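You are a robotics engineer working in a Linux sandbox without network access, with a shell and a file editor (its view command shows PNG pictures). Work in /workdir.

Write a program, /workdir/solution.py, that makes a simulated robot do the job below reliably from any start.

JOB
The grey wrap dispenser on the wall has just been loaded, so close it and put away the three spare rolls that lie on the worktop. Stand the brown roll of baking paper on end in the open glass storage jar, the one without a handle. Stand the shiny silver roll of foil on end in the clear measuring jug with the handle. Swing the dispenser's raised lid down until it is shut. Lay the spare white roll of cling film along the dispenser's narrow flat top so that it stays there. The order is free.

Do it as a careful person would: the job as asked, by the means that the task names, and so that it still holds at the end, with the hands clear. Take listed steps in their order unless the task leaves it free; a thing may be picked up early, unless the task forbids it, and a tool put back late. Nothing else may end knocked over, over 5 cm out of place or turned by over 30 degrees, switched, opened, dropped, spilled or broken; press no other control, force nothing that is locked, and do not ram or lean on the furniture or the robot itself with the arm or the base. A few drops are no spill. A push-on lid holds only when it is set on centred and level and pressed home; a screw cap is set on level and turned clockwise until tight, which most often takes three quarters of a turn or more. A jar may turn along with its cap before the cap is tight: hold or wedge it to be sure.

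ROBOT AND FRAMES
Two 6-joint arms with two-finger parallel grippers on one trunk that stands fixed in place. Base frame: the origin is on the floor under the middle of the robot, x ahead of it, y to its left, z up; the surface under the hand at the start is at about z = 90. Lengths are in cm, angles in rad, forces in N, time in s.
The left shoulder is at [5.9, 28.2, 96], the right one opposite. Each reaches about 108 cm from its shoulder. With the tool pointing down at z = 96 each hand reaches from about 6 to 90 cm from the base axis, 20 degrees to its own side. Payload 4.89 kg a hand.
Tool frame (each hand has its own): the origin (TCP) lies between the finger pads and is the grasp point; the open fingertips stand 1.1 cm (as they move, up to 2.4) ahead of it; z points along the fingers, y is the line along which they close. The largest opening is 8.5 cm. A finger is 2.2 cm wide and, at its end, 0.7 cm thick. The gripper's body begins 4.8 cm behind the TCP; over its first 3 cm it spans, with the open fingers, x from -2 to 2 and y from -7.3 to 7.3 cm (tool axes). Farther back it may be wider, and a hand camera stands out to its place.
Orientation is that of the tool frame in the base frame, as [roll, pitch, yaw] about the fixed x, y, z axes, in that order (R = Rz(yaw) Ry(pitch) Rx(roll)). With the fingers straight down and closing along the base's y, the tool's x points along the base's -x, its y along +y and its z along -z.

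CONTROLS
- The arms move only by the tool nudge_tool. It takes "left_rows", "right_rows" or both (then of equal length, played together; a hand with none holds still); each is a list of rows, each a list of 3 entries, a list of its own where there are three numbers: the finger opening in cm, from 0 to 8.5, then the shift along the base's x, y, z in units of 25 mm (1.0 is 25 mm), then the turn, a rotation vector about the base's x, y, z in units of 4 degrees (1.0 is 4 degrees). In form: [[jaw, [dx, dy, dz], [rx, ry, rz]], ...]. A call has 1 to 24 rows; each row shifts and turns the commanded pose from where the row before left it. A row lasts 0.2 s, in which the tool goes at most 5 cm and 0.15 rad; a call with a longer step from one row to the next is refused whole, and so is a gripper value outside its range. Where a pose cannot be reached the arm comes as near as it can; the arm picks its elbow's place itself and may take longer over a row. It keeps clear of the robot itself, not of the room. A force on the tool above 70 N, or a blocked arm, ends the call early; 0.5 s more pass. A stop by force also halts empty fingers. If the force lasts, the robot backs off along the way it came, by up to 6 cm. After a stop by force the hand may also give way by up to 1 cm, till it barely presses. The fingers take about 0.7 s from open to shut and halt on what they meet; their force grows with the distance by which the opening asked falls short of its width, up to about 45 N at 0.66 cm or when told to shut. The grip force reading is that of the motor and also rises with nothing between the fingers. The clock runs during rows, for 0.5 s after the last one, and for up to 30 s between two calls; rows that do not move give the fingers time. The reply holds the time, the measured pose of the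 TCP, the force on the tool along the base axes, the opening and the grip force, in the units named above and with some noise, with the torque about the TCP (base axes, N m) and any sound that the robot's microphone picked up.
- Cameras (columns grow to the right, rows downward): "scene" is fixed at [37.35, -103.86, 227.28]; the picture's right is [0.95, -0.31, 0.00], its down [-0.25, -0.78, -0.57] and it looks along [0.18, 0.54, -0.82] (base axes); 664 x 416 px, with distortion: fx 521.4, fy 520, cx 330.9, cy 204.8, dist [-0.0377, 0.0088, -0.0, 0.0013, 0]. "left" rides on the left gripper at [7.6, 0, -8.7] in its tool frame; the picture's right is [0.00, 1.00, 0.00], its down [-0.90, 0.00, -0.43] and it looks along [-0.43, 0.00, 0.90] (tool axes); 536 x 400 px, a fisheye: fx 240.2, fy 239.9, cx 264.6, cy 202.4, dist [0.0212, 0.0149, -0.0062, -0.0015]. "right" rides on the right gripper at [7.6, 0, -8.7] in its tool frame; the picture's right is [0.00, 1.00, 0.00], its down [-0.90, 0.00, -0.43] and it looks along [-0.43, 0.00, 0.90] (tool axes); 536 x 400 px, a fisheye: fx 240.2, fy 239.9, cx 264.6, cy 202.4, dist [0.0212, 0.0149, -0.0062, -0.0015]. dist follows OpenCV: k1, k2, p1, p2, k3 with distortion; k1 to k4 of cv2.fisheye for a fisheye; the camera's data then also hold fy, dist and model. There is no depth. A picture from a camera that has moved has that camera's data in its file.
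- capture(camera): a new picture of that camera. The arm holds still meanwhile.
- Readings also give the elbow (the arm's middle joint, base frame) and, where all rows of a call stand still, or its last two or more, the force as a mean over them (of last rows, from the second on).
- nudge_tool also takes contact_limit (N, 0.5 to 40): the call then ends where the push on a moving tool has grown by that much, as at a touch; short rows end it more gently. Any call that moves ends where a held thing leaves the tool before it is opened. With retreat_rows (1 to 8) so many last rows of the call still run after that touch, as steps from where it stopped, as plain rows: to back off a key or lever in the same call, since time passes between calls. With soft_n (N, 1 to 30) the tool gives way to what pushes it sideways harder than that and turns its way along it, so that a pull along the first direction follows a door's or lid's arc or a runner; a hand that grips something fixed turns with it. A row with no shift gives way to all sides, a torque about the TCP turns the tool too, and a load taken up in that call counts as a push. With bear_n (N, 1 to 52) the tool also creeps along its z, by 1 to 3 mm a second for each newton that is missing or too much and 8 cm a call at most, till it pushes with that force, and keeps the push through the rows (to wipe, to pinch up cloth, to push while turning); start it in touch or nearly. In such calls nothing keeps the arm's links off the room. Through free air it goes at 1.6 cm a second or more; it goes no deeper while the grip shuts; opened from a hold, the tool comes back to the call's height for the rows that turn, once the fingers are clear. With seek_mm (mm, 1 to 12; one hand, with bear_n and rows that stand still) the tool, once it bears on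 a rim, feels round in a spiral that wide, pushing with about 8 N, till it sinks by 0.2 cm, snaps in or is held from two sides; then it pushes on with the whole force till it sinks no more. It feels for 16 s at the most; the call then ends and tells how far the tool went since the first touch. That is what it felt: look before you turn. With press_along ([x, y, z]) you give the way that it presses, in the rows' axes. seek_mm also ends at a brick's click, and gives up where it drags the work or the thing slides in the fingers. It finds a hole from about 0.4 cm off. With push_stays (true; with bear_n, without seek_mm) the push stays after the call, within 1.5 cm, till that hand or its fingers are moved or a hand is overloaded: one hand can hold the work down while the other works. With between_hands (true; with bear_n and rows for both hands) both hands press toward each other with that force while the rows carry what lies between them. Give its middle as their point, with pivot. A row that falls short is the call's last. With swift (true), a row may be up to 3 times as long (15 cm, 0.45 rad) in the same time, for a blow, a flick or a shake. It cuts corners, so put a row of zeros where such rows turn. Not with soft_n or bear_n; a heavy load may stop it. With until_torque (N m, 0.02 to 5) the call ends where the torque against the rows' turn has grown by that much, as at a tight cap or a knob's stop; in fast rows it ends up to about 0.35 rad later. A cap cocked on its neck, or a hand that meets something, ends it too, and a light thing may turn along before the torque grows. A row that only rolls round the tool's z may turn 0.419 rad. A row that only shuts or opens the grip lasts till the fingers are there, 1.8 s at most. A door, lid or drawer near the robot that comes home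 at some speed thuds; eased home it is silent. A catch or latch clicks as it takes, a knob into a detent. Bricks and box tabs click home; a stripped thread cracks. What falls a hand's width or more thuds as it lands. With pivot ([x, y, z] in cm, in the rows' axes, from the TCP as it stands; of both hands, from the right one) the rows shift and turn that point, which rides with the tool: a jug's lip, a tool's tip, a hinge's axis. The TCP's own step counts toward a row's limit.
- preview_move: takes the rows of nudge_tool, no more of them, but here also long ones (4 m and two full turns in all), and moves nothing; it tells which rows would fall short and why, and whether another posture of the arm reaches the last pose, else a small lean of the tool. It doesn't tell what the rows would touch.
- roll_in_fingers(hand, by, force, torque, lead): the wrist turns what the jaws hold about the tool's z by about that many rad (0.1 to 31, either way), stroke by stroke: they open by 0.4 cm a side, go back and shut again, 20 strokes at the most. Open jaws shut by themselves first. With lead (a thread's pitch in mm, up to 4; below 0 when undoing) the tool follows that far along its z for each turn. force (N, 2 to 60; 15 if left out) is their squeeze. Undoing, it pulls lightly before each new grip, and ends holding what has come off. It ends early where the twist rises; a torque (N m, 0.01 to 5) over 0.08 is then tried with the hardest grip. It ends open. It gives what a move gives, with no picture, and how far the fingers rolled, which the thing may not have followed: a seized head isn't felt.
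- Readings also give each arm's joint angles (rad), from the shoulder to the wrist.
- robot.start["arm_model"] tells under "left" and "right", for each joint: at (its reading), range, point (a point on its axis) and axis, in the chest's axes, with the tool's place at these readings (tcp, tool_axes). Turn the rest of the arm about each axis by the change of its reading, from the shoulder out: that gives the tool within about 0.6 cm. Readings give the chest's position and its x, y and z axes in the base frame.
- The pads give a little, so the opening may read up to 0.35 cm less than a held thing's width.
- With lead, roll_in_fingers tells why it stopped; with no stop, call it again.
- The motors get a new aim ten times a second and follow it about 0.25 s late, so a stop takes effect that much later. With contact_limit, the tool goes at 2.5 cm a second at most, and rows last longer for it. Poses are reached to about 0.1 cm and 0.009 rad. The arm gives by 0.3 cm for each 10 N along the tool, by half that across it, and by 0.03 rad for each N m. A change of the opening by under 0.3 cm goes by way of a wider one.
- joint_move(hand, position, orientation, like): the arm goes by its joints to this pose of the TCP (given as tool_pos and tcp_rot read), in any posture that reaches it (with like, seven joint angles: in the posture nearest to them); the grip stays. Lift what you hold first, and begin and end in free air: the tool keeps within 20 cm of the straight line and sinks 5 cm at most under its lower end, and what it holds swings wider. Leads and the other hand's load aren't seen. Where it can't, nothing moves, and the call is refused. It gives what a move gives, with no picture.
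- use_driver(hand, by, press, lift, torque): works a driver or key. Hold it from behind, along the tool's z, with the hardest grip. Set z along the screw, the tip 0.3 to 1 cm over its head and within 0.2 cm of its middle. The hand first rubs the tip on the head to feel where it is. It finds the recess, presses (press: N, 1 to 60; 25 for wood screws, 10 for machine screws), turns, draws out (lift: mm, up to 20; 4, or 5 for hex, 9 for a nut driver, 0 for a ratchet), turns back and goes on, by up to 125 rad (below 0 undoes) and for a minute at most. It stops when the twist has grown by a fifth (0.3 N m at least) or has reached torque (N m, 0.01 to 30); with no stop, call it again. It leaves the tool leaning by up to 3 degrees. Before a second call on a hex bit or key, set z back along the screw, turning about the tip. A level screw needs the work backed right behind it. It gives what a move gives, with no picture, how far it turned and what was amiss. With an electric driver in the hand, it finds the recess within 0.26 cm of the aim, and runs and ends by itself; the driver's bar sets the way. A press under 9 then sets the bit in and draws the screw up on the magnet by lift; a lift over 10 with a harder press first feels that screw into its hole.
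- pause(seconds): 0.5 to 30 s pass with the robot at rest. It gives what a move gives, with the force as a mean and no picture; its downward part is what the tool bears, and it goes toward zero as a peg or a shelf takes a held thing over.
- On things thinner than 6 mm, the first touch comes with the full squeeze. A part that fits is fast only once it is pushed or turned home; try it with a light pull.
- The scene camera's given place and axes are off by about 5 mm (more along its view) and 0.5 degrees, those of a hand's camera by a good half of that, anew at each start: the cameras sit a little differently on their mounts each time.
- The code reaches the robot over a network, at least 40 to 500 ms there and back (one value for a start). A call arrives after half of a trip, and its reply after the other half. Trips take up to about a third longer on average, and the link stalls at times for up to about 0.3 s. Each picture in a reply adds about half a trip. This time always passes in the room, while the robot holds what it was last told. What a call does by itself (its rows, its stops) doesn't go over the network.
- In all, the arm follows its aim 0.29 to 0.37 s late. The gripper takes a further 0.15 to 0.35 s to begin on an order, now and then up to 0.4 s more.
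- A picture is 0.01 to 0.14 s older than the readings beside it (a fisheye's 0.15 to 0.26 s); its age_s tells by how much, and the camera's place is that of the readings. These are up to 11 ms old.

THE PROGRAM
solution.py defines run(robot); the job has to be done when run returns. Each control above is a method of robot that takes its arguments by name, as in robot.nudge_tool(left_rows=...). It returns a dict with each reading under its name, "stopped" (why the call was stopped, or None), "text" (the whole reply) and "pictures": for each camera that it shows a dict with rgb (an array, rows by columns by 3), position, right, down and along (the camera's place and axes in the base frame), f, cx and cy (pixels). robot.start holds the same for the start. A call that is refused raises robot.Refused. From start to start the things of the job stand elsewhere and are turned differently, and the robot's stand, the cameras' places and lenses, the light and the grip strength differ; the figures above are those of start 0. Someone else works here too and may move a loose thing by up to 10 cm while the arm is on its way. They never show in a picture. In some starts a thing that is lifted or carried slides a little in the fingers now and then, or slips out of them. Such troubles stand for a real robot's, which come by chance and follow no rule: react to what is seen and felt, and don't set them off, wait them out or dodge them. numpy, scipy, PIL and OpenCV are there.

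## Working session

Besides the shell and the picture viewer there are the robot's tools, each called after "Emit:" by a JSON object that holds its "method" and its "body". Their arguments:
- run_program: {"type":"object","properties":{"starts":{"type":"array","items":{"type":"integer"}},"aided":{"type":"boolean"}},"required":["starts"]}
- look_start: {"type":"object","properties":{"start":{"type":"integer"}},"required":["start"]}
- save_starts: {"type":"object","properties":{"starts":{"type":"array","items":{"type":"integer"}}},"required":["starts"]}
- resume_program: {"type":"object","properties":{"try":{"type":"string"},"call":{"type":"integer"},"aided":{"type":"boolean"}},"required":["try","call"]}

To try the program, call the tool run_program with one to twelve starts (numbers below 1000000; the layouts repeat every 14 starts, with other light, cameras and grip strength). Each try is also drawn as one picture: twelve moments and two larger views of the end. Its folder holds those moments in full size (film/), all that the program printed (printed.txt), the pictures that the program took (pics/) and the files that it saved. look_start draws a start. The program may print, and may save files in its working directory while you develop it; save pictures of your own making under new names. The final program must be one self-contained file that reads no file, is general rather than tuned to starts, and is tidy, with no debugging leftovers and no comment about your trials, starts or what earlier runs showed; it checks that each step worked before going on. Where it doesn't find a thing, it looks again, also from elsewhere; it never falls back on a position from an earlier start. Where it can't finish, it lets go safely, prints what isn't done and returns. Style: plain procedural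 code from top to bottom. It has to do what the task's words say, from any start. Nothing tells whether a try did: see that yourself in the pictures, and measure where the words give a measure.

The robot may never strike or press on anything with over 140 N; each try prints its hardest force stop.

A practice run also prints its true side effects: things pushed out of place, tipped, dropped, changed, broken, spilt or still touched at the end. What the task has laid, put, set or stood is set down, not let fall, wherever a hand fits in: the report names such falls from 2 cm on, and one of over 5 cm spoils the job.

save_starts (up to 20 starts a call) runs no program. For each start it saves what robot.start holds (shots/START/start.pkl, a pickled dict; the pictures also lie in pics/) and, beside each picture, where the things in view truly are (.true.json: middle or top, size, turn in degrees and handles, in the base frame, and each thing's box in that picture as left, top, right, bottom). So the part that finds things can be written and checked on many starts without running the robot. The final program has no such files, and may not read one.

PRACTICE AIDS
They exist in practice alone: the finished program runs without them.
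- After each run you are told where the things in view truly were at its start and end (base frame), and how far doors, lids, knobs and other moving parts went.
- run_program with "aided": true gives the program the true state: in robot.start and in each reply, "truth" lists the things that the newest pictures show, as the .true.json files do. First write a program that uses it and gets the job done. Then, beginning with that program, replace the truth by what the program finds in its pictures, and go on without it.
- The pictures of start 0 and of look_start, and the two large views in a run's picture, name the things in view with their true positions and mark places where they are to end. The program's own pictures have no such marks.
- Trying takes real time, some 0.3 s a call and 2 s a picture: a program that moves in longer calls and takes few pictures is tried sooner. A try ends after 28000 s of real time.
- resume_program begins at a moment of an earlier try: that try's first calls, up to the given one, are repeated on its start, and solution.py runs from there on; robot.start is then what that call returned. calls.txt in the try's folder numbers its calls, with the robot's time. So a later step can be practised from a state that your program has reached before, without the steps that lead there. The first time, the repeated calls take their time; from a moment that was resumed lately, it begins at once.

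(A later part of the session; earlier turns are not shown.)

```bash
cd /workdir/dev; ls; wc -l p0_head.py p1_motion.py v1_core.py v3_box.py v2_find.py p3_look.py p4_skills.py; cat b.sh; cat p0_head.py p1_motion.py
```

```text
b.sh
bak_p3.py
bak_p4.py
bak_v2.py
base.py
build.sh
cam.py
dbg.py
dbg2.py
dbg3.py
ds.py
e1.py
e2.py
e3.py
e4.py
e5.py
ev_all.py
f1.py
fake.py
good_v1.py
k0.py
k1.py
k2.py
kin.py
lg.py
mk.sh
mont.py
old_p3.py
old_p4.py
p0_head.py
p1_motion.py
p2_truth.py
p3_look.py
p4_skills.py
rec.py
sim_plan.py
sub.py
t1.py
v1_core.py
v2_find.py
v3_box.py
vt.py
x0.py
x1.py
x2.py
x3.py
   75 p0_head.py
  287 p1_motion.py
  178 v1_core.py
   70 v3_box.py
  197 v2_find.py
  243 p3_look.py
  470 p4_skills.py
 1520 total
#!/bin/bash
cd /workdir/dev; ./build.sh p0_head.py p1_motion.py v1_core.py v3_box.py v2_find.py p3_look.py p4_skills.py "$@"; python3 -m pyflakes ../solution.py 2>/dev/null; true
"""Shut the wrap dispenser and put the three spare rolls away.

Lengths are in cm, angles in rad unless a name says otherwise, all in the robot's base frame.
The dict `job` carries the robot, its last readings and what is known about the room.
"""
import itertools
import re

import cv2
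import numpy as np
from scipy.spatial.transform import Rotation

UP = np.array([0.0, 0.0, 1.0])
HANDS = ("left", "right")
WORKTOP = 90.0

# The robot: left arm (the right one is its mirror image), gripper and mast.
ARM_BASE = np.array([6.0, 42.0, 96.0])
UPPER_ARM, FOREARM, WRIST_SIDE, WRIST_STEP, HAND_LENGTH = 42.5, 39.2, 13.4, 10.0, 24.2
JOINT_RANGE = np.array([[-1.9, 1.9], [-1.5, 1.8], [0.17, 2.78], [-1.05, 4.6], [0.3, 2.84], [-2.98, 2.98]])
PARKED = np.array([-0.55, -0.15, 1.0, 0.85, 1.57, 0.0])
SHOULDER_REACH = 21.0
FINGERTIP = 2.3
HAND_BALLS = np.array([  # x, y, z in the tool frame, radius; the first two are the fingertips
    [0, 3.0, 0.5, 1.2], [0, -3.0, 0.5, 1.2], [0, 4.0, -3.0, 1.8], [0, -4.0, -3.0, 1.8],
    [0, 5.1, -6.8, 2.1], [0, -5.1, -6.8, 2.1], [0, 0, -7.5, 2.8], [0, 0, -12.5, 4.2], [0, 0, -18, 4.2],
    [0, 0, -24, 4.6], [0, 0, -27, 4.2], [7.9, 0, -9.5, 2.3], [-4.4, 0, -10, 2.3]])
MAST_BALLS = np.array([[-7, 0, z, 6] for z in range(85, 150, 10)] + [[-4, 0, 155, 14]], float)

# The job and its things.
STEPS = {"lid": "shutting the dispenser's lid", "film": "laying the cling film on the dispenser",
         "foil": "standing the foil in the jug", "paper": "standing the baking paper in the jar"}
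VESSEL_FOR = {"foil": "jug", "paper": "jar"}
ROLL_RADIUS, ROLL_LENGTH = 1.72, 29.6
GRIP_OPENING = {"paper": 3.15, "foil": 3.28, "film": 2.75}  # the foil roll dents easily
VESSELS = {"jar": {"foot": 5.0, "rim": 4.95, "height": 16.2, "floor": 0.6},
           "jug": {"foot": 4.8, "rim": 5.95, "height": 14.5, "floor": 0.5}}
JUG_RING, HANDLE_OUT, HANDLE_DROOP = 3.95, 9.6, np.radians(26)
WORKTOP_DEPTH = 72.8
BOX_HALF_WIDTH, BOX_DEPTH, BOX_HEIGHT = 19.3, 6.1, 17.0
HINGE_OUT, HINGE_DOWN, LID_LENGTH, LID_RAISED = 5.6, 3.3, 13.4, np.radians(102)
LID_FRONT = 6.25
LAYING_PITCH, STANDING_SLANT = np.radians(20), np.radians(42)
CLUTTER_HEIGHT = 10.0

# What edges are looked for in: a mix of the log colour channels, and the slope that counts as faint.
GREY, BROWNNESS = (1 / 3, 1 / 3, 1 / 3), (1, 0, -1)
GLASS_TONE, FAINT_TONE, PALE_TONE, DARK_TONE = (GREY, 0.003), (GREY, 0.008), (GREY, 0.015), (GREY, 0.03)
BROWN_TONE = (BROWNNESS, 0.05)
BROWN_SHINE = -0.4


class Trouble(Exception):
    """A step could not be done or did not work."""


def unit(v):
    v = np.asarray(v, float)
    return v / (np.linalg.norm(v, axis=-1, keepdims=True) + 1e-12)


def heading(yaw):
    return np.stack([np.cos(yaw), np.sin(yaw), np.zeros_like(yaw)], -1)


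def turn(rotation_vector):
    return Rotation.from_rotvec(rotation_vector).as_matrix()


def tool_axes(along, closing):
    """The orientation whose fingers point along `along` and close along `closing`."""
    z = unit(along)
    y = unit(closing - z * (z @ closing))
    return np.stack([np.cross(y, z), y, z], -1)


# ---------------------------------------------------------------- kinematics and clearance

def other_hand(hand):
    return HANDS[1 - HANDS.index(hand)]


def mirror(hand):
    return np.array([1.0, 1.0 if hand == "left" else -1.0, 1.0])


def forward(hand, joints):
    """Tool places, tool axes and balls around the arm's links for rows of six joint angles."""
    q = np.atleast_2d(joints).T[:, :, None]
    out, side = heading(-q[0, :, 0]), heading(np.pi / 2 - q[0, :, 0])
    elbow = ARM_BASE + UPPER_ARM * (np.sin(q[1]) * out + np.cos(q[1]) * UP)
    wrist = elbow + FOREARM * (np.sin(q[1] + q[2]) * out + np.cos(q[1] + q[2]) * UP)
    tilt = q[1] + q[2] - q[3]
    step = np.cos(tilt) * out - np.sin(tilt) * UP
    z = -np.cos(q[4]) * side - np.sin(q[4]) * np.cross(step, side)
    x = -np.cos(q[5]) * step + np.sin(q[5]) * np.cross(z, step)
    inner = wrist - WRIST_SIDE * side
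    place = inner + WRIST_STEP * step + HAND_LENGTH * z
    centres = [ARM_BASE + 0 * out]
    centres += [ARM_BASE + t * (elbow - ARM_BASE) - 13.8 * side for t in np.linspace(0, 1, 6)]
    centres += [elbow + t * (wrist - elbow) for t in np.linspace(0, 1, 7)]
    centres += [wrist - 6.5 * side, inner - 2 * step, inner + 4 * step]
    radii = np.array([7.5] + [6.5] * 6 + [6.5, 5, 4.8, 4.8, 4.8, 4.8, 5] + [4.5] * 3)
    flip = mirror(hand)
    x, z = x * flip, z * flip
    return place * flip, np.stack([x, np.cross(z, x), z], -1), np.stack(centres, 1) * flip, radii


def inverse(hand, places, axes):
    """Joint angles (elbow up, wrist not flipped) for tool poses; NaN where out of reach."""
    flip = mirror(hand)
    axes = np.reshape(axes, (-1, 3, 3))
    x, z = axes[:, :, 0] * flip, axes[:, :, 2] * flip
    w = np.reshape(places, (-1, 3)) * flip - HAND_LENGTH * z - ARM_BASE
    radius = np.hypot(w[:, 0], w[:, 1])
    q0 = np.arctan2(-w[:, 1], w[:, 0]) - np.arcsin(WRIST_SIDE / np.maximum(radius, WRIST_SIDE))
    out, side = heading(-q0), heading(np.pi / 2 - q0)
    step = unit(np.cross(side, z)) * -1
    q4 = np.arccos(np.clip(-(z * side).sum(1), -1, 1))
    q5 = np.arctan2((x * np.cross(z, step)).sum(1), -(x * step).sum(1))
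    w = w - WRIST_STEP * step
    ahead, high = (w * out).sum(1), w[:, 2]
    bend = (ahead ** 2 + high ** 2 - UPPER_ARM ** 2 - FOREARM ** 2) / (2 * UPPER_ARM * FOREARM)
    q2 = np.arccos(np.clip(bend, -1, 1))
    q1 = np.arctan2(ahead, high) - np.arctan2(FOREARM * np.sin(q2), UPPER_ARM + FOREARM * np.cos(q2))
    q3 = (q1 + q2 - np.arctan2(-step[:, 2], (step * out).sum(1)) + 1.3) % (2 * np.pi) - 1.3
    q = np.stack([q0, q1, q2, q3, q4, q5], -1)
    q[(radius < WRIST_SIDE + 2.5) | ((q < JOINT_RANGE[:, 0]) | (q > JOINT_RANGE[:, 1])).any(1)] = np.nan
    return q


def joints_of(job, hand):
    return np.delete(job["now"][hand + "_joint angles"], 2)


def pose_of(job, hand):
    now = job["now"]
    return np.array(now[hand + "_tool_pos"]), Rotation.from_euler("xyz", now[hand + "_tcp_rot"]).as_matrix()


def roll_balls(roll, count=11):
    along = np.linspace(-1, 1, count) * (ROLL_LENGTH / 2 - 1)
    return np.c_[roll["centre"] + along[:, None] * roll["axis"], np.full(count, ROLL_RADIUS + 0.2)]


def arm_balls(hand, joints, load=None):
    """Centres and radii of balls around the links, the hand and its load, and the part of each."""
    place, axes, links, radii = forward(hand, joints)
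    local = HAND_BALLS if load is None else np.vstack([HAND_BALLS, load])
    centres = np.concatenate([links, place[:, None] + np.einsum("nij,bj->nbi", axes, local[:, :3])], 1)
    parts = ["arm"] * 14 + ["wrist"] * 3 + ["tip"] * 2 + ["hand"] * (len(HAND_BALLS) - 2)
    return centres, np.r_[radii, local[:, 3]], np.array(parts + ["load"] * (len(local) - len(HAND_BALLS)))


def box_distance(points, low, high):
    gap = np.maximum(np.array(low) - points, points - np.array(high))
    return np.linalg.norm(np.maximum(gap, 0), axis=-1) + np.minimum(gap.max(-1), 0)


def post_distance(points, foot, radius, height):
    aside = np.linalg.norm(points[..., :2] - foot[:2], axis=-1) - radius
    above = points[..., 2] - WORKTOP - height
    return np.hypot(np.maximum(aside, 0), np.maximum(above, 0)) + np.minimum(np.maximum(aside, above), 0)


def clearance(job, hand, joints, load=None, working_at=()):
    """The least gap between the arm with its load and the room, for each row of joint angles.

    `working_at` names what the fingers and the load may come close to."""
    joints = np.atleast_2d(joints)
    lost = np.isnan(joints).any(1)
    centres, radii, parts = arm_balls(hand, np.where(lost[:, None], PARKED, joints), load)
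    working = np.isin(parts, ("tip", "load"))
    outer = working | (parts == "hand")
    moving = np.arange(len(parts)) > 2
    gaps = []

    def keep_off(distance, which):
        gaps.append((distance - radii)[:, which].min(1))

    height = centres[..., 2] - WORKTOP
    short = np.maximum(job["edge"]["distance"] - centres @ job["edge"]["inward"], 0)
    over_clutter = np.where(short > 0, np.hypot(short, np.maximum(height - CLUTTER_HEIGHT, 0)), height - CLUTTER_HEIGHT)
    keep_off(over_clutter, moving & ~outer if "worktop" in working_at else moving)
    keep_off(height + 1.5, moving & ~working)
    box = job.get("dispenser")
    if box:
        local = (centres - box["origin"]) @ box["axes"]
        spared = working | (parts == "hand") if "dispenser" in working_at else np.zeros_like(working)
        depth = BOX_DEPTH + (LID_LENGTH if box["lid"] else 0)
        keep_off(-local[..., 0], ~(working & spared))
        keep_off(box_distance(local, [-depth, -BOX_HALF_WIDTH, -BOX_HEIGHT], [9, BOX_HALF_WIDTH, 0]), ~spared)
        local[..., 1] = np.abs(local[..., 1])
        keep_off(box_distance(local, [-20, BOX_HALF_WIDTH + 13, -99], [9, 999, 99]), moving)
    for name, vessel in job["vessels"].items():
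        which = moving & ~working if name in working_at else moving
        keep_off(post_distance(centres, vessel["foot"], VESSELS[name]["rim"], VESSELS[name]["height"]), which)
        for out in (-5.7, 7.0, HANDLE_OUT - 0.7) if "handle" in vessel else ():
            keep_off(post_distance(centres, vessel["foot"] + out * vessel["handle"], 1.5, 14.3), which)
        if vessel.get("filled") and name not in working_at:
            keep_off(post_distance(centres, vessel["foot"], vessel["filled"], ROLL_LENGTH + 1), moving)
    other = other_hand(hand)
    other_centres, other_radii, _ = arm_balls(other, joints_of(job, other))
    fixed = np.vstack([MAST_BALLS, np.c_[other_centres[0], other_radii + 1]])
    keep_off((np.linalg.norm(centres[:, :, None] - fixed[:, :3], axis=-1) - fixed[:, 3]).min(-1), moving)
    own = np.linalg.norm(centres[:, :, None] - centres[:, None, :11], axis=-1) - radii[:11]
    keep_off(own.min(-1), outer)
    wrist = centres[:, 16] - ARM_BASE * mirror(hand)
    ahead = (wrist * heading(-joints[:, 0]) * mirror(hand)).sum(1)
    tilt = joints[:, 1] + joints[:, 2] - joints[:, 3]
    gaps.append(ahead + (WRIST_STEP - 4) * np.cos(tilt) - 5)
    shoulder = (ARM_BASE - SHOULDER_REACH * heading(np.pi / 2 - joints[:, 0])) * mirror(hand)
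    gaps.append(3 * (job["edge"]["distance"] - shoulder @ job["edge"]["inward"] - 0.8))
    return np.where(lost, -99.0, np.min(gaps, 0))


# ---------------------------------------------------------------- moving

def take_reply(job, reply):
    job["now"] = reply
    if reply["stopped"]:
        job["aim"] = {hand: pose_of(job, hand) for hand in HANDS}
    return reply["stopped"]


def play_rows(job, hand, poses, options):
    rows = []
    place, axes = job["aim"][hand]
    for next_place, next_axes in poses:
        spin = Rotation.from_matrix(next_axes @ axes.T).as_rotvec()
        rows.append([job["jaw"][hand], ((next_place - place) / 2.5).tolist(), (spin / np.radians(4)).tolist()])
        place, axes = next_place, next_axes
    try:
        reply = job["robot"].nudge_tool(**{hand + "_rows": rows}, **options)
    except job["robot"].Refused as refusal:
        raise Trouble(f"a move was refused: {refusal}")
    job["aim"][hand] = (place, axes)
    if take_reply(job, reply):
        return reply["stopped"]
    if np.linalg.norm(pose_of(job, hand)[0] - place) > 1.5:
        job["aim"][hand] = pose_of(job, hand)
        return "the arm fell short"
    return None


def follow(job, hand, poses, jaw=None, **options):
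    """Lead the tool through the poses, one a row. Returns why it was stopped, or None."""
    if jaw is not None:
        job["jaw"][hand] = float(jaw)
    restarts = 0
    while poses:
        batch, poses = poses[:24], poses[24:]
        stopped = play_rows(job, hand, batch, options)
        if hand in job["held"] and not holds_roll(job, hand):
            raise Trouble(f"the {job['held'].pop(hand)['name']} roll slipped out of the fingers")
        slid = re.search(r"row (\d+).*left the tool", stopped or "")
        if slid and restarts < 5:
            restarts += 1
            rest = batch[int(slid[1]) - 1:] or batch[-1:]
            poses = straight_poses(job["aim"][hand], rest[0], 2.0) + rest[1:] + poses
        elif stopped:
            return stopped
    return None


def straight_poses(start, goal, step):
    spin = Rotation.from_matrix(goal[1] @ start[1].T).as_rotvec()
    count = int(max(np.linalg.norm(goal[0] - start[0]) / step, np.linalg.norm(spin) / 0.1)) + 1
    return [(start[0] + (goal[0] - start[0]) * i / count, turn(spin * i / count) @ start[1])
            for i in range(1, count + 1)]


def move_straight(job, hand, goal, step=3.0, **options):
    return follow(job, hand, straight_poses(job["aim"][hand], goal, step), **options)


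def shift(job, hand, by, step=3.0, **options):
    place, axes = job["aim"][hand]
    return move_straight(job, hand, (place + by, axes), step, **options)


def set_jaw(job, hand, jaw):
    follow(job, hand, [job["aim"][hand]] * 3, jaw=jaw)


def load_of(job, hand):
    return roll_balls(job["held"][hand]) if hand in job["held"] else None


def find_route(job, hand, start, goal, load):
    """Corners of a way through joint space that keeps clear of the room, or None."""
    ends = np.array([start, goal])
    at_ends = clearance(job, hand, ends, load)

    def free(a, b):
        way = np.linspace(a, b, int(np.abs(b - a).max() / 0.05) + 2)
        from_ends = np.abs(way[:, None] - ends).max(-1)
        wanted = np.minimum(3.0, (at_ends - 0.3 + 8 * from_ends).min(1))
        return (clearance(job, hand, way, load) >= wanted).all()

    def length(*corners):
        return np.linalg.norm(np.diff(corners, axis=0) * [1.5, 1.5, 1.2, 0.8, 0.7, 0.5], axis=1).sum()

    if free(start, goal):
        return [start, goal]
    random = np.random.default_rng(0)
    vias = start + random.uniform(0, 1, (400, 6)) * (goal - start)
    vias += random.normal(size=(400, 6)) * random.uniform(0.1, 0.7, (400, 1))
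    vias = np.clip(vias, *JOINT_RANGE.T)
    vias = sorted(vias[clearance(job, hand, vias, load) > 3.5], key=lambda via: length(start, via, goal))
    from_start, to_goal = [], []
    for via in vias[:80]:
        first, last = free(start, via), free(via, goal)
        if first and last:
            return [start, via, goal]
        from_start += [via] * int(first)
        to_goal += [via] * int(last)
    pairs = sorted(itertools.product(from_start, to_goal), key=lambda pair: length(start, *pair, goal))
    return next(([start, a, b, goal] for a, b in pairs[:120] if free(a, b)), None)


def travel(job, hand, goal_joints, jaw=None):
    """Go through free air to these joint angles; raises Trouble if the arm does not get there."""
    start = inverse(hand, *job["aim"][hand])[0]
    start = joints_of(job, hand) if np.isnan(start).any() else start
    load = load_of(job, hand)
    if clearance(job, hand, goal_joints, load, ["worktop"])[0] < 0:
        raise Trouble(f"no room for the {hand} arm where it should go")
    corners = find_route(job, hand, start, goal_joints, load)
    if corners is None:
        raise Trouble(f"no free way for the {hand} arm")
    way = np.vstack([np.linspace(a, b, 200) for a, b in zip(corners, corners[1:])])
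    places, axes = forward(hand, way)[:2]
    spins = Rotation.from_matrix(axes[1:] @ axes[:-1].transpose(0, 2, 1)).magnitude()
    effort = np.max([np.linalg.norm(np.diff(places, axis=0), axis=1) / 4.0, spins / 0.125,
                     np.abs(np.diff(way, axis=0)).max(1) / 0.16], 0)
    rows = np.r_[0, np.cumsum(effort)]
    picks = np.searchsorted(rows, np.linspace(0, rows[-1], int(rows[-1]) + 2)[1:] - 1e-9)
    stopped = follow(job, hand, [(places[i], axes[i]) for i in picks], jaw=jaw)
    if stopped:
        raise Trouble(f"the {hand} arm was stopped on its way: {stopped}")


def park(job, hand):
    if hand not in job["caught"] and np.abs(joints_of(job, hand) - PARKED).max() > 0.1:
        travel(job, hand, PARKED)


def as_if_parked(job):
    """The job with both arms parked, for choosing which of them is to do a step."""
    return dict(job, now={hand + "_joint angles": np.insert(PARKED, 2, 0) for hand in HANDS})


def rise(job, hand, height):
    """Lift the tool straight up to this height, slowly at first."""
    missing = height - job["aim"][hand][0][2]
    if missing > 0.5:
        place, axes = job["aim"][hand]
        heights = [h for h in (0.3, 0.7, 1.3, 2.2, 3.5, *np.arange(5.5, 60, 2.5)) if h < missing] + [missing]
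        return follow(job, hand, [(place + h * UP, axes) for h in heights])
    return None
```

```bash
cd /workdir/dev; cat p4_skills.py
```

```text
# ---------------------------------------------------------------- the lid

def lid_poses(job, along, angles, pitches, gap):
    """Tool poses whose shut fingertips stand `gap` off the lid's face while it is open by these angles."""
    box = job["dispenser"]
    poses = []
    for angle, pitch in np.broadcast(angles, pitches):
        arm = np.array([-np.sin(angle), 0, -np.cos(angle)])
        face = np.array([-np.cos(angle), 0, np.sin(angle)])
        pointing = np.array([np.cos(pitch), 0, -np.sin(pitch)])
        tip = np.array([-HINGE_OUT, along, -HINGE_DOWN]) + 10.0 * arm + (gap + 0.5 + 1.1 * abs(pointing @ arm)) * face
        poses.append((box["origin"] + box["axes"] @ (tip - FINGERTIP * pointing),
                      tool_axes(box["axes"] @ pointing, box["axes"][:, 1])))
    return poses


def joints_along(hand, poses):
    joints = inverse(hand, np.array([pose[0] for pose in poses]), np.array([pose[1] for pose in poses]))
    if np.abs(np.diff(joints[:, 5])).max(initial=0) > 1.5:
        joints[:] = np.nan
    return joints


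def shut_lid(job):
    """Lead the lid down along its arc with shut fingers and press it home."""
    box = job["dispenser"]
    inward = box["axes"][:, 0]
    angles = np.linspace(LID_RAISED, np.radians(8), 24)
    options = []
    for hand, along, lean in itertools.product(HANDS, (0, -6, 6, -12, 12), (0, 8, 16)):
        pitches = np.radians(np.linspace(48, 22, 24) - lean)
        over = lid_poses(job, along, angles[0], pitches[0], 4.0)
        arc = lid_poses(job, along, angles, pitches, 0.0)
        home = lid_poses(job, along, 0.0, pitches[-1], -2.0)
        joints = joints_along(hand, over + arc + home)
        gap = clearance(as_if_parked(job), hand, joints[:-1], working_at=["dispenser"]).min()
        if gap > 0.5 and not np.isnan(joints).any():
            options.append((abs(along) + lean - 10 * joints[:, 2].min() - min(gap, 4), hand, arc + home, joints[0]))
    if not options:
        raise Trouble("the lid is out of reach")
    _, hand, poses, over = min(options, key=lambda option: option[0])
    park(job, other_hand(hand))
    travel(job, hand, over, jaw=0)
    move_straight(job, hand, poses[0], step=0.4, contact_limit=10)
    if follow(job, hand, straight_poses(job["aim"][hand], poses[1], 1.0) + poses[2:-1], contact_limit=15):
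        raise Trouble("the lid resists on its way down")
    box["lid"] = 0.0
    if not move_straight(job, hand, poses[-1], step=0.15, contact_limit=6):
        raise Trouble("the lid did not come to a stop")
    place, axes = pose_of(job, hand)
    front = (place + FINGERTIP * axes[:, 2] - box["origin"]) @ inward + 1.1 * abs(axes[:, 0] @ inward)
    if abs(front + LID_FRONT) < 1.5:
        note_dispenser(job, np.r_[box["origin"] + (front + LID_FRONT) * inward, box["yaw"]])
    shift(job, hand, -12 * inward)


# ---------------------------------------------------------------- taking a roll

def grip_on_roll(slant, offset):
    """The roll in the tool frame when the fingers stand at `slant` to it, `offset` from its middle."""
    axis = np.array([np.sin(slant), 0, np.cos(slant)])
    depth = FINGERTIP * np.sin(slant) + 1.1 * abs(np.cos(slant)) + 0.4 - ROLL_RADIUS
    return {"axis": axis, "centre": offset * axis + depth * np.array([-axis[2], 0, axis[0]])}


def holding_pose(grip, centre, axis, toward):
    """The tool pose that puts the gripped roll there, with the fingers leaning `toward` a side of it."""
    def frame(a, b):
        b = unit(b - a * (a @ b))
        return np.stack([a, b, np.cross(a, b)], -1)
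    axes = frame(axis, toward) @ frame(grip["axis"], UP).T
    return centre - axes @ grip["centre"], axes


def raised(pose, height):
    return pose[0] + height * UP, pose[1]


def plan_pick(job, roll, grips, plan_placing):
    """The cheapest hand, grip and way round with which the roll can be both taken and put in its place."""
    options = []
    for hand, (grip, penalty) in itertools.product(HANDS, grips):
        placings = None
        for axis in (roll["axis"], -roll["axis"]):
            pose = holding_pose(grip, roll["centre"], axis, -UP)
            joints = joints_along(hand, [raised(pose, height) for height in (0, 3, 6, 10, 17, 21)])
            gap = clearance(job, hand, joints, working_at=["worktop"]).min()
            if gap < -0.5:
                continue
            failures = sum(np.linalg.norm(place - pose[0]) < 1.5 and np.trace(axes.T @ pose[1]) > 2.98
                           for place, axes in job["blocked"])
            placings = plan_placing(job, hand, grip) if placings is None else placings
            for cost, first_joints, _ in placings:
                cost += penalty + 1.5 * np.abs(first_joints - joints[-1]).sum() + max(0, 4 - gap) ** 2 + 50 * failures
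                options.append((cost, hand, grip, axis))
    if not options:
        raise Trouble("no way to take the roll and bring it to its place")
    return min(options, key=lambda option: option[0])[1:]


def pick_roll(job, name, grips, plan_placing):
    """Go over the roll, look again on the way down, grip it and lift it. Returns the hand."""
    roll = job["rolls"][name]
    hand, grip, axis = plan_pick(as_if_parked(job), roll, grips, plan_placing)
    pose = holding_pose(grip, roll["centre"], axis, -UP)
    park(job, other_hand(hand))
    travel(job, hand, inverse(hand, *raised(pose, 17))[0], jaw=8.5)
    for height in (10, 0):
        view = photograph(job, hand)
        seen = find_roll_again(job, view, name)
        for vessel_name, vessel in job["vessels"].items():
            if np.linalg.norm(vessel["foot"] - pose[0]) < 30 and "filled" not in vessel:
                find_vessel_again(job, view, vessel_name)
        axis = seen["axis"] * np.sign(seen["axis"] @ axis)
        pose = holding_pose(grip, seen["centre"], axis, -UP)
        joints = joints_along(hand, [raised(pose, height) for height in (0, 3, 6, 10)])
        if clearance(job, hand, joints, working_at=["worktop"]).min() < -1:
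            raise Trouble(f"no room for the hand at the {name} roll")
        way = straight_poses(job["aim"][hand], raised(pose, height + 6), 0.5)
        way += straight_poses(way[-1], raised(pose, height), 0.5)
        if follow(job, hand, way, jaw=8.5 if height else 6.2, contact_limit=5):
            job["blocked"].append(pose)
            raise Trouble(f"the hand met something on the way to the {name} roll")
    set_jaw(job, hand, GRIP_OPENING[name])
    del job["rolls"][name]
    job["held"][hand] = dict(grip, name=name, taken_from=(seen["centre"], axis))
    if rise(job, hand, pose[0][2] + 21):
        raise Trouble(f"the {name} roll could not be lifted")
    return hand


def let_go(job, hand, *openings):
    del job["held"][hand]
    for opening in openings:
        set_jaw(job, hand, opening)


def back_away(job, hand):
    """Lift a held roll, or draw open fingers back, until the hand is clear of the room."""
    for _ in range(5):
        if clearance(job, hand, joints_of(job, hand), load_of(job, hand))[0] > 1:
            return
        if hand not in job["held"] and job["jaw"][hand] < 5.6:
            set_jaw(job, hand, 5.6)
        shift(job, hand, 4 * (UP if hand in job["held"] else -job["aim"][hand][1][:, 2]), step=1.0)


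def carry_back(job, hand):
    """Bring a held roll to over the place that it was taken from."""
    if hand in job["held"]:
        grip = job["held"][hand]
        travel(job, hand, inverse(hand, *raised(holding_pose(grip, *grip["taken_from"], -UP), 19))[0])


def set_down(job, hand):
    """Lower a held roll until it meets what is below, and let go."""
    if hand in job["held"]:
        shift(job, hand, (WORKTOP + 1 - job["aim"][hand][0][2]) * UP, step=0.4, contact_limit=4)
        let_go(job, hand, 4.0, 5.6)


def free_hands(job):
    for hand, action in itertools.product(HANDS, (back_away, carry_back, set_down, back_away)):
        try:
            action(job, hand)
        except Trouble as trouble:
            print(trouble)


# ---------------------------------------------------------------- standing a roll in a vessel

def standing_poses(job, name, grip, yaw):
    """The poses over the vessel, on its floor and drawn back from the standing roll."""
    centre = job["vessels"][name]["foot"] + (VESSELS[name]["floor"] + ROLL_LENGTH / 2) * UP
    down = holding_pose(grip, centre, -UP, heading(yaw))
    return raised(down, VESSELS[name]["height"] + 3), down, (down[0] - 11 * down[1][:, 2], down[1])


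def plan_standing(job, hand, grip, name):
    options = []
    for yaw in np.radians(np.arange(0, 360, 15)):
        over, down, back = standing_poses(job, name, grip, yaw)
        joints = joints_along(hand, [over, raised(down, 12), raised(down, 6), down, back, raised(back, 6)])
        if np.isnan(joints).any():
            continue
        gap = min(clearance(job, hand, joints[:1], roll_balls(grip))[0] + 1,
                  clearance(job, hand, joints, working_at=[name]).min())
        margin = np.minimum(joints - JOINT_RANGE[:, 0], JOINT_RANGE[:, 1] - joints).min()
        if gap > 1.5:
            options.append((3 * max(0, 4 - gap) + 10 * max(0, 0.3 - margin), joints[0], yaw))
    return options


def choose_placing(job, hand, options):
    """Of these (cost, first joint angles, choice), the choice that is best from where the arm is."""
    if not options:
        raise Trouble("no way to bring the roll to its place")
    return min(options, key=lambda option: option[0] + 1.5 * np.abs(option[1] - joints_of(job, hand)).sum())[2]


def look_into(job, hand, name):
    """Carry the roll to beside the vessel and see where the vessel stands now."""
    grip = job["held"][hand]
    yaw = choose_placing(job, hand, plan_standing(job, hand, grip, name))
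    place, axes = standing_poses(job, name, grip, yaw)[0]
    axes = axes @ turn([0, slant_of(grip) - STANDING_SLANT, 0])
    places = [place - back * heading(yaw) + side * axes[:, 1]
              for back, side in [*itertools.product((12, 6, 18), (13, -13)), (8, 8), (8, -8), (0, 0)]]
    joints = inverse(hand, np.array(places), np.array([axes] * len(places)))
    for aside in joints[clearance(job, hand, joints, roll_balls(grip)) > 1][:3]:
        travel(job, hand, aside)
        view = photograph(job, hand)
        see_how_held(job, view, hand)
        if find_vessel_again(job, past_roll(job, view, hand), name):
            return
    raise Trouble(f"the {name} is not where it was seen")


def lower_into(job, hand, name, nudge):
    """Lower the roll until it meets the vessel's floor; goes up again and says no if it is not inside."""
    grip = job["held"][hand]
    yaw = choose_placing(job, hand, plan_standing(job, hand, grip, name))
    travel(job, hand, inverse(hand, *standing_poses(job, name, grip, yaw)[0])[0])
    see_how_held(job, photograph(job, hand), hand)
    over, down = ((place + nudge * heading(yaw), axes) for place, axes in standing_poses(job, name, grip, yaw)[:2])
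    move_straight(job, hand, over, step=1.0)
    if not move_straight(job, hand, raised(down, 7), step=0.5, contact_limit=3):
        foot = job["vessels"][name]["foot"]
        in_sight = find_vessel_again(job, past_roll(job, photograph(job, hand), hand), name)
        if in_sight and np.linalg.norm(job["vessels"][name]["foot"] - foot) < 3:
            if move_straight(job, hand, raised(down, -3), step=0.2, contact_limit=3):
                if job["aim"][hand][0][2] < down[0][2] + 5:
                    return True
    rise(job, hand, over[0][2] + 3)
    return False


def standing_grips(roll_name):
    """Grips that leave the hand above the vessel's rim, each with a cost for being steep or far off the middle."""
    offsets = {"foil": (3.8, 5.5, 7.5), "paper": (4.5, 6.5, 8.3, 10)}[roll_name]
    return [(grip_on_roll(STANDING_SLANT + steeper, offset), 1.5 * offset + steeper * 4 * offset)
            for steeper in np.radians([0, 10, 22, 36]) for offset in offsets]


def stand_roll(job, roll_name):
    name = VESSEL_FOR[roll_name]
    hand = pick_roll(job, roll_name, standing_grips(roll_name), lambda *choice: plan_standing(*choice, name))
    for nudge in (0.0, 0.0, 2.0, -2.0):
        look_into(job, hand, name)
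        if lower_into(job, hand, name, nudge):
            let_go(job, hand, 3.9, 5.6)
            shift(job, hand, -11 * job["aim"][hand][1][:, 2], step=1.0)
            shift(job, hand, 6 * UP, jaw=8.5)
            return
    raise Trouble(f"the {roll_name} roll does not go into the {name}")


# ---------------------------------------------------------------- laying the film roll on the dispenser

def laying_pose(job, grip, way, along, out):
    """The pose with the gripped roll `out` from the wall and the lower finger just over the dispenser's top."""
    box = job["dispenser"]
    centre = box["origin"] + box["axes"] @ [-out, along, ROLL_RADIUS + 2.0]
    leaning = box["axes"] @ [np.cos(LAYING_PITCH), 0, -np.sin(LAYING_PITCH)]
    return holding_pose(grip, centre, way * box["axes"][:, 1], leaning)


def plan_laying(job, hand, grip):
    inward = job["dispenser"]["axes"][:, 0]
    options = []
    for way, along, out in itertools.product((1, -1), (0, -3, 3), (0.7, 2.0, 2.9)):
        place, axes = laying_pose(job, grip, way, along, out)
        joints = joints_along(hand, [(place - 13 * inward + UP, axes), (place, axes), (place - inward - 2 * UP, axes)])
        if not np.isnan(joints).any() and clearance(job, hand, joints[::2], working_at=["dispenser"]).min() > 0.3:
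            cost = 2 * out + abs(along) + 30 * max(0, 0.4 - joints[:, 2].min())
            options.append((cost, joints[0], (way, along, out)))
    return options


def lay_film(job):
    """Set the roll down on the top against the wall, and draw the lower finger out from under it slowly."""
    if job["dispenser"]["lid"]:
        raise Trouble("the raised lid is in the film roll's way")
    grips = [(grip_on_roll(np.radians(slant), offset), 1.5 * abs(offset) + (90 - slant) / 10)
             for slant, offset in ((90, 0), (90, 4), (90, -4), (78, 5), (78, 8), (76, 10.5))]
    hand = pick_roll(job, "film", grips, plan_laying)
    grip = job["held"][hand]
    inward = job["dispenser"]["axes"][:, 0]
    place, axes = laying_pose(job, grip, *choose_placing(job, hand, plan_laying(job, hand, grip)))
    travel(job, hand, inverse(hand, place - 13 * inward + UP, axes)[0])
    move_straight(job, hand, (place - 4 * inward + UP, axes), step=1.5)
    if move_straight(job, hand, (place, axes), step=0.15, contact_limit=5):
        shift(job, hand, -0.25 * inward)
    if (place - job["aim"][hand][0]) @ inward > 3.2:
        raise Trouble("the film roll met something before the wall")
    if not shift(job, hand, -4 * UP, step=0.15, contact_limit=3):
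        raise Trouble("the dispenser's top was not felt")
    shift(job, hand, 0.35 * UP)
    let_go(job, hand, 4.2)
    shift(job, hand, -3.5 * inward, step=0.08)
    shift(job, hand, -12 * inward, step=2)


# ---------------------------------------------------------------- holding a vessel by its rim

def pinch_pose(name, angle, lean, way):
    """The tool pose, in the vessel's own frame, that straddles the rim at this angle and leans along it."""
    foot, rim, height = (VESSELS[name][key] for key in ("foot", "rim", "height"))
    out = heading(angle)
    wall = unit((rim - foot) * out + height * UP)
    pointing = -np.cos(lean) * wall - np.sin(lean) * heading(angle + np.pi / 2)
    return (rim - 0.2) * out + height * UP + 1.5 * pointing, tool_axes(pointing, way * out)


def riding(frame, pose):
    """A pose that is given in a vessel's frame, in the base frame."""
    return frame[0] + frame[1] @ pose[0], frame[1] @ pose[1]


def drawn_back(pose, distance):
    return pose[0] - distance * pose[1][:, 2], pose[1]


def pinch_rim(job, hand, pose, deeper=0.0):
    """Go in along the fingers, up to `deeper` beyond the pose until the palm touches, and shut them on the wall."""
    park(job, other_hand(hand))
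    travel(job, hand, inverse(hand, *drawn_back(pose, 12))[0], jaw=3.5)
    if move_straight(job, hand, pose, step=0.4, contact_limit=3):
        raise Trouble("the fingers met something before the rim")
    if deeper:
        move_straight(job, hand, drawn_back(pose, -deeper), step=0.3, contact_limit=5)
    set_jaw(job, hand, 0.0)
    if not 0.15 < job["now"][hand + "_grip_width"] < 1.5:
        raise Trouble("the fingers missed the rim")


def release_rim(job, hand):
    """Set the vessel down, open the fingers and draw them out."""
    shift(job, hand, -7 * UP, step=0.15, contact_limit=3)
    for opening in (1.2, 3.5):
        set_jaw(job, hand, opening)
    move_straight(job, hand, drawn_back(job["aim"][hand], 12), step=0.8)


def stand_jug_up(job, lying):
    """Take the fallen jug by the side of its rim and turn it upright where it lies."""
    foot, axes = lying
    handle = unit(np.cross(UP, np.cross(axes[:, 0], UP)) - (axes[:, 0] @ axes[:, 2]) * axes[:, 2])
    upright = at_worktop(foot + 3 * axes[:, 2], 2.0), wall_axes(np.arctan2(handle[1], handle[0]))
    frames = [(place + VESSELS["jug"]["foot"] * np.sin(np.arccos(tilted[2, 2])) * UP, tilted)
              for place, tilted in straight_poses((at_worktop(foot, 2.0), axes), upright, 1.0)]
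    options = []
    for hand, angle, lean, way in itertools.product(HANDS, (-75, -55, -35, 35, 55, 75), (-55, -45, -35, 35, 45, 55), (1, -1)):
        grip = pinch_pose("jug", np.radians(angle), np.radians(lean), way)
        poses = [riding(frame, grip) for frame in [lying] + frames]
        joints = joints_along(hand, [drawn_back(poses[0], 12), *poses, drawn_back(poses[-1], 12)])
        if clearance(as_if_parked(job), hand, joints, working_at=["worktop"]).min() > 1:
            options.append((max(pose[1][2, 2] for pose in poses) - 0.1 * poses[0][0][2], hand, poses))
    if not options:
        raise Trouble("the jug lies on its side and cannot be reached")
    _, hand, poses = min(options, key=lambda option: option[0])
    pinch_rim(job, hand, poses[0])
    stopped = follow(job, hand, poses[1:], contact_limit=15)
    release_rim(job, hand)
    if stopped:
        raise Trouble("the jug met something while it was turned upright")


def is_caught(job, hand):
    """Whether something sticks in the linkage of an empty hand, so that its fingers do not open."""
    opening = job["jaw"][hand]
    if opening < 8:
        set_jaw(job, hand, 8.5)
    if job["now"][hand + "_grip_width"] > 7.5:
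        return False
    set_jaw(job, hand, opening)
    return True


def work_free(job, hand):
    """Twist a hand out of the rim that is caught in its fingers, while the other hand holds the vessel down."""
    helper, (place, axes) = other_hand(hand), pose_of(job, hand)
    rise(job, helper, WORKTOP + 32)
    eyes = [place + [ahead, 0, 30] + 32 * mirror(helper) * [0, 1, 0] for ahead in (-6, 14)]
    views = [look_at(job, place, eye, [helper]) for eye in eyes] + [photograph(job, hand)]
    name, foot, quality = max(((name, *fit_vessel(job, views, name, place, 14)) for name in VESSELS), key=lambda fit: fit[2])
    if quality < 0.25:
        raise Trouble(f"what holds the {hand} hand cannot be seen")
    near = unit((place - foot) * [1, 1, 0])
    far_angle = np.arctan2(-near[1], -near[0])
    pinches = [riding((foot, np.eye(3)), pinch_pose(name, far_angle, 0.0, way)) for way in (1, -1)]
    pinch_rim(job, helper, max(pinches, key=lambda pose: pose[1][1, 1]), deeper=4.5)
    hold, pivot = job["aim"][helper], foot + VESSELS[name]["rim"] * near
    for _ in range(12):
        pull = -job["now"][hand + "_wrist_force"][2]
        if not shift(job, hand, 14 * UP, step=0.3, contact_limit=float(np.clip(22 - pull, 3, 22))):
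            job["caught"].remove(hand)
            break
        for goal in (1.05, -1.05, 0.0):
            now = Rotation.from_matrix(job["aim"][hand][1] @ axes.T).as_rotvec()[2]
            level = place + (job["aim"][hand][0] - place) * UP
            follow(job, hand, [(pivot + turn(angle * UP) @ (level - pivot), turn(angle * UP) @ axes)
                               for angle in np.linspace(now, goal, int(abs(goal - now) / 0.09) + 2)[1:]])
        move_straight(job, helper, hold, step=0.3, contact_limit=20)
    release_rim(job, helper)


# ---------------------------------------------------------------- the job

def do_step(job, name):
    if name == "lid":
        return shut_lid(job)
    if name not in job["rolls"] or name in VESSEL_FOR and VESSEL_FOR[name] not in job["vessels"]:
        views = survey(job)
        if name == "foil" and "jug" not in job["vessels"]:
            stand_jug_up(job, find_fallen_jug(job, views))
            survey(job)
    if name not in job["rolls"]:
        raise Trouble(f"the {name} roll is nowhere to be seen")
    if name == "film":
        return lay_film(job)
    if VESSEL_FOR[name] not in job["vessels"]:
        raise Trouble(f"the {VESSEL_FOR[name]} is nowhere to be seen")
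    return stand_roll(job, name)


def is_done(job, name):
    if name == "lid":
        return lid_is_shut(job)
    if name in job["rolls"]:
        return False
    if name == "film":
        return film_lies_on_top(job)
    return VESSEL_FOR[name] in job["vessels"] and roll_stands_in(job, name)


def attempt(job, action, *arguments):
    """The action's result; after trouble, None, with the hands empty and clear."""
    try:
        return action(job, *arguments)
    except Trouble as trouble:
        print(trouble)
        free_hands(job)
        return None


def run(robot):
    job = {"robot": robot, "now": robot.start, "vessels": {}, "rolls": {}, "held": {}, "blocked": [], "doubted": [],
           "edge": {"inward": np.array([1.0, 0.0, 0.0]), "distance": 20.0}, "to_do": list(STEPS)}
    job["aim"] = {hand: pose_of(job, hand) for hand in HANDS}
    job["jaw"] = {hand: min(8.5, robot.start[hand + "_grip_width"]) for hand in HANDS}
    job["caught"] = [hand for hand in HANDS if is_caught(job, hand)]
    for hand in list(job["caught"]):
        attempt(job, work_free, hand)
    if not job["caught"]:
        for hand in HANDS:
            attempt(job, rise, hand, WORKTOP + 32)
        attempt(job, find_dispenser)
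    if "dispenser" in job:
        attempt(job, survey)
        for _, name, _ in itertools.product(range(2), STEPS, range(3)):
            if name in job["to_do"]:
                attempt(job, do_step, name)
                if attempt(job, is_done, name):
                    job["to_do"].remove(name)
    for hand in HANDS:
        attempt(job, park, hand)
    for name in job["to_do"]:
        print("Not done:", STEPS[name])
```

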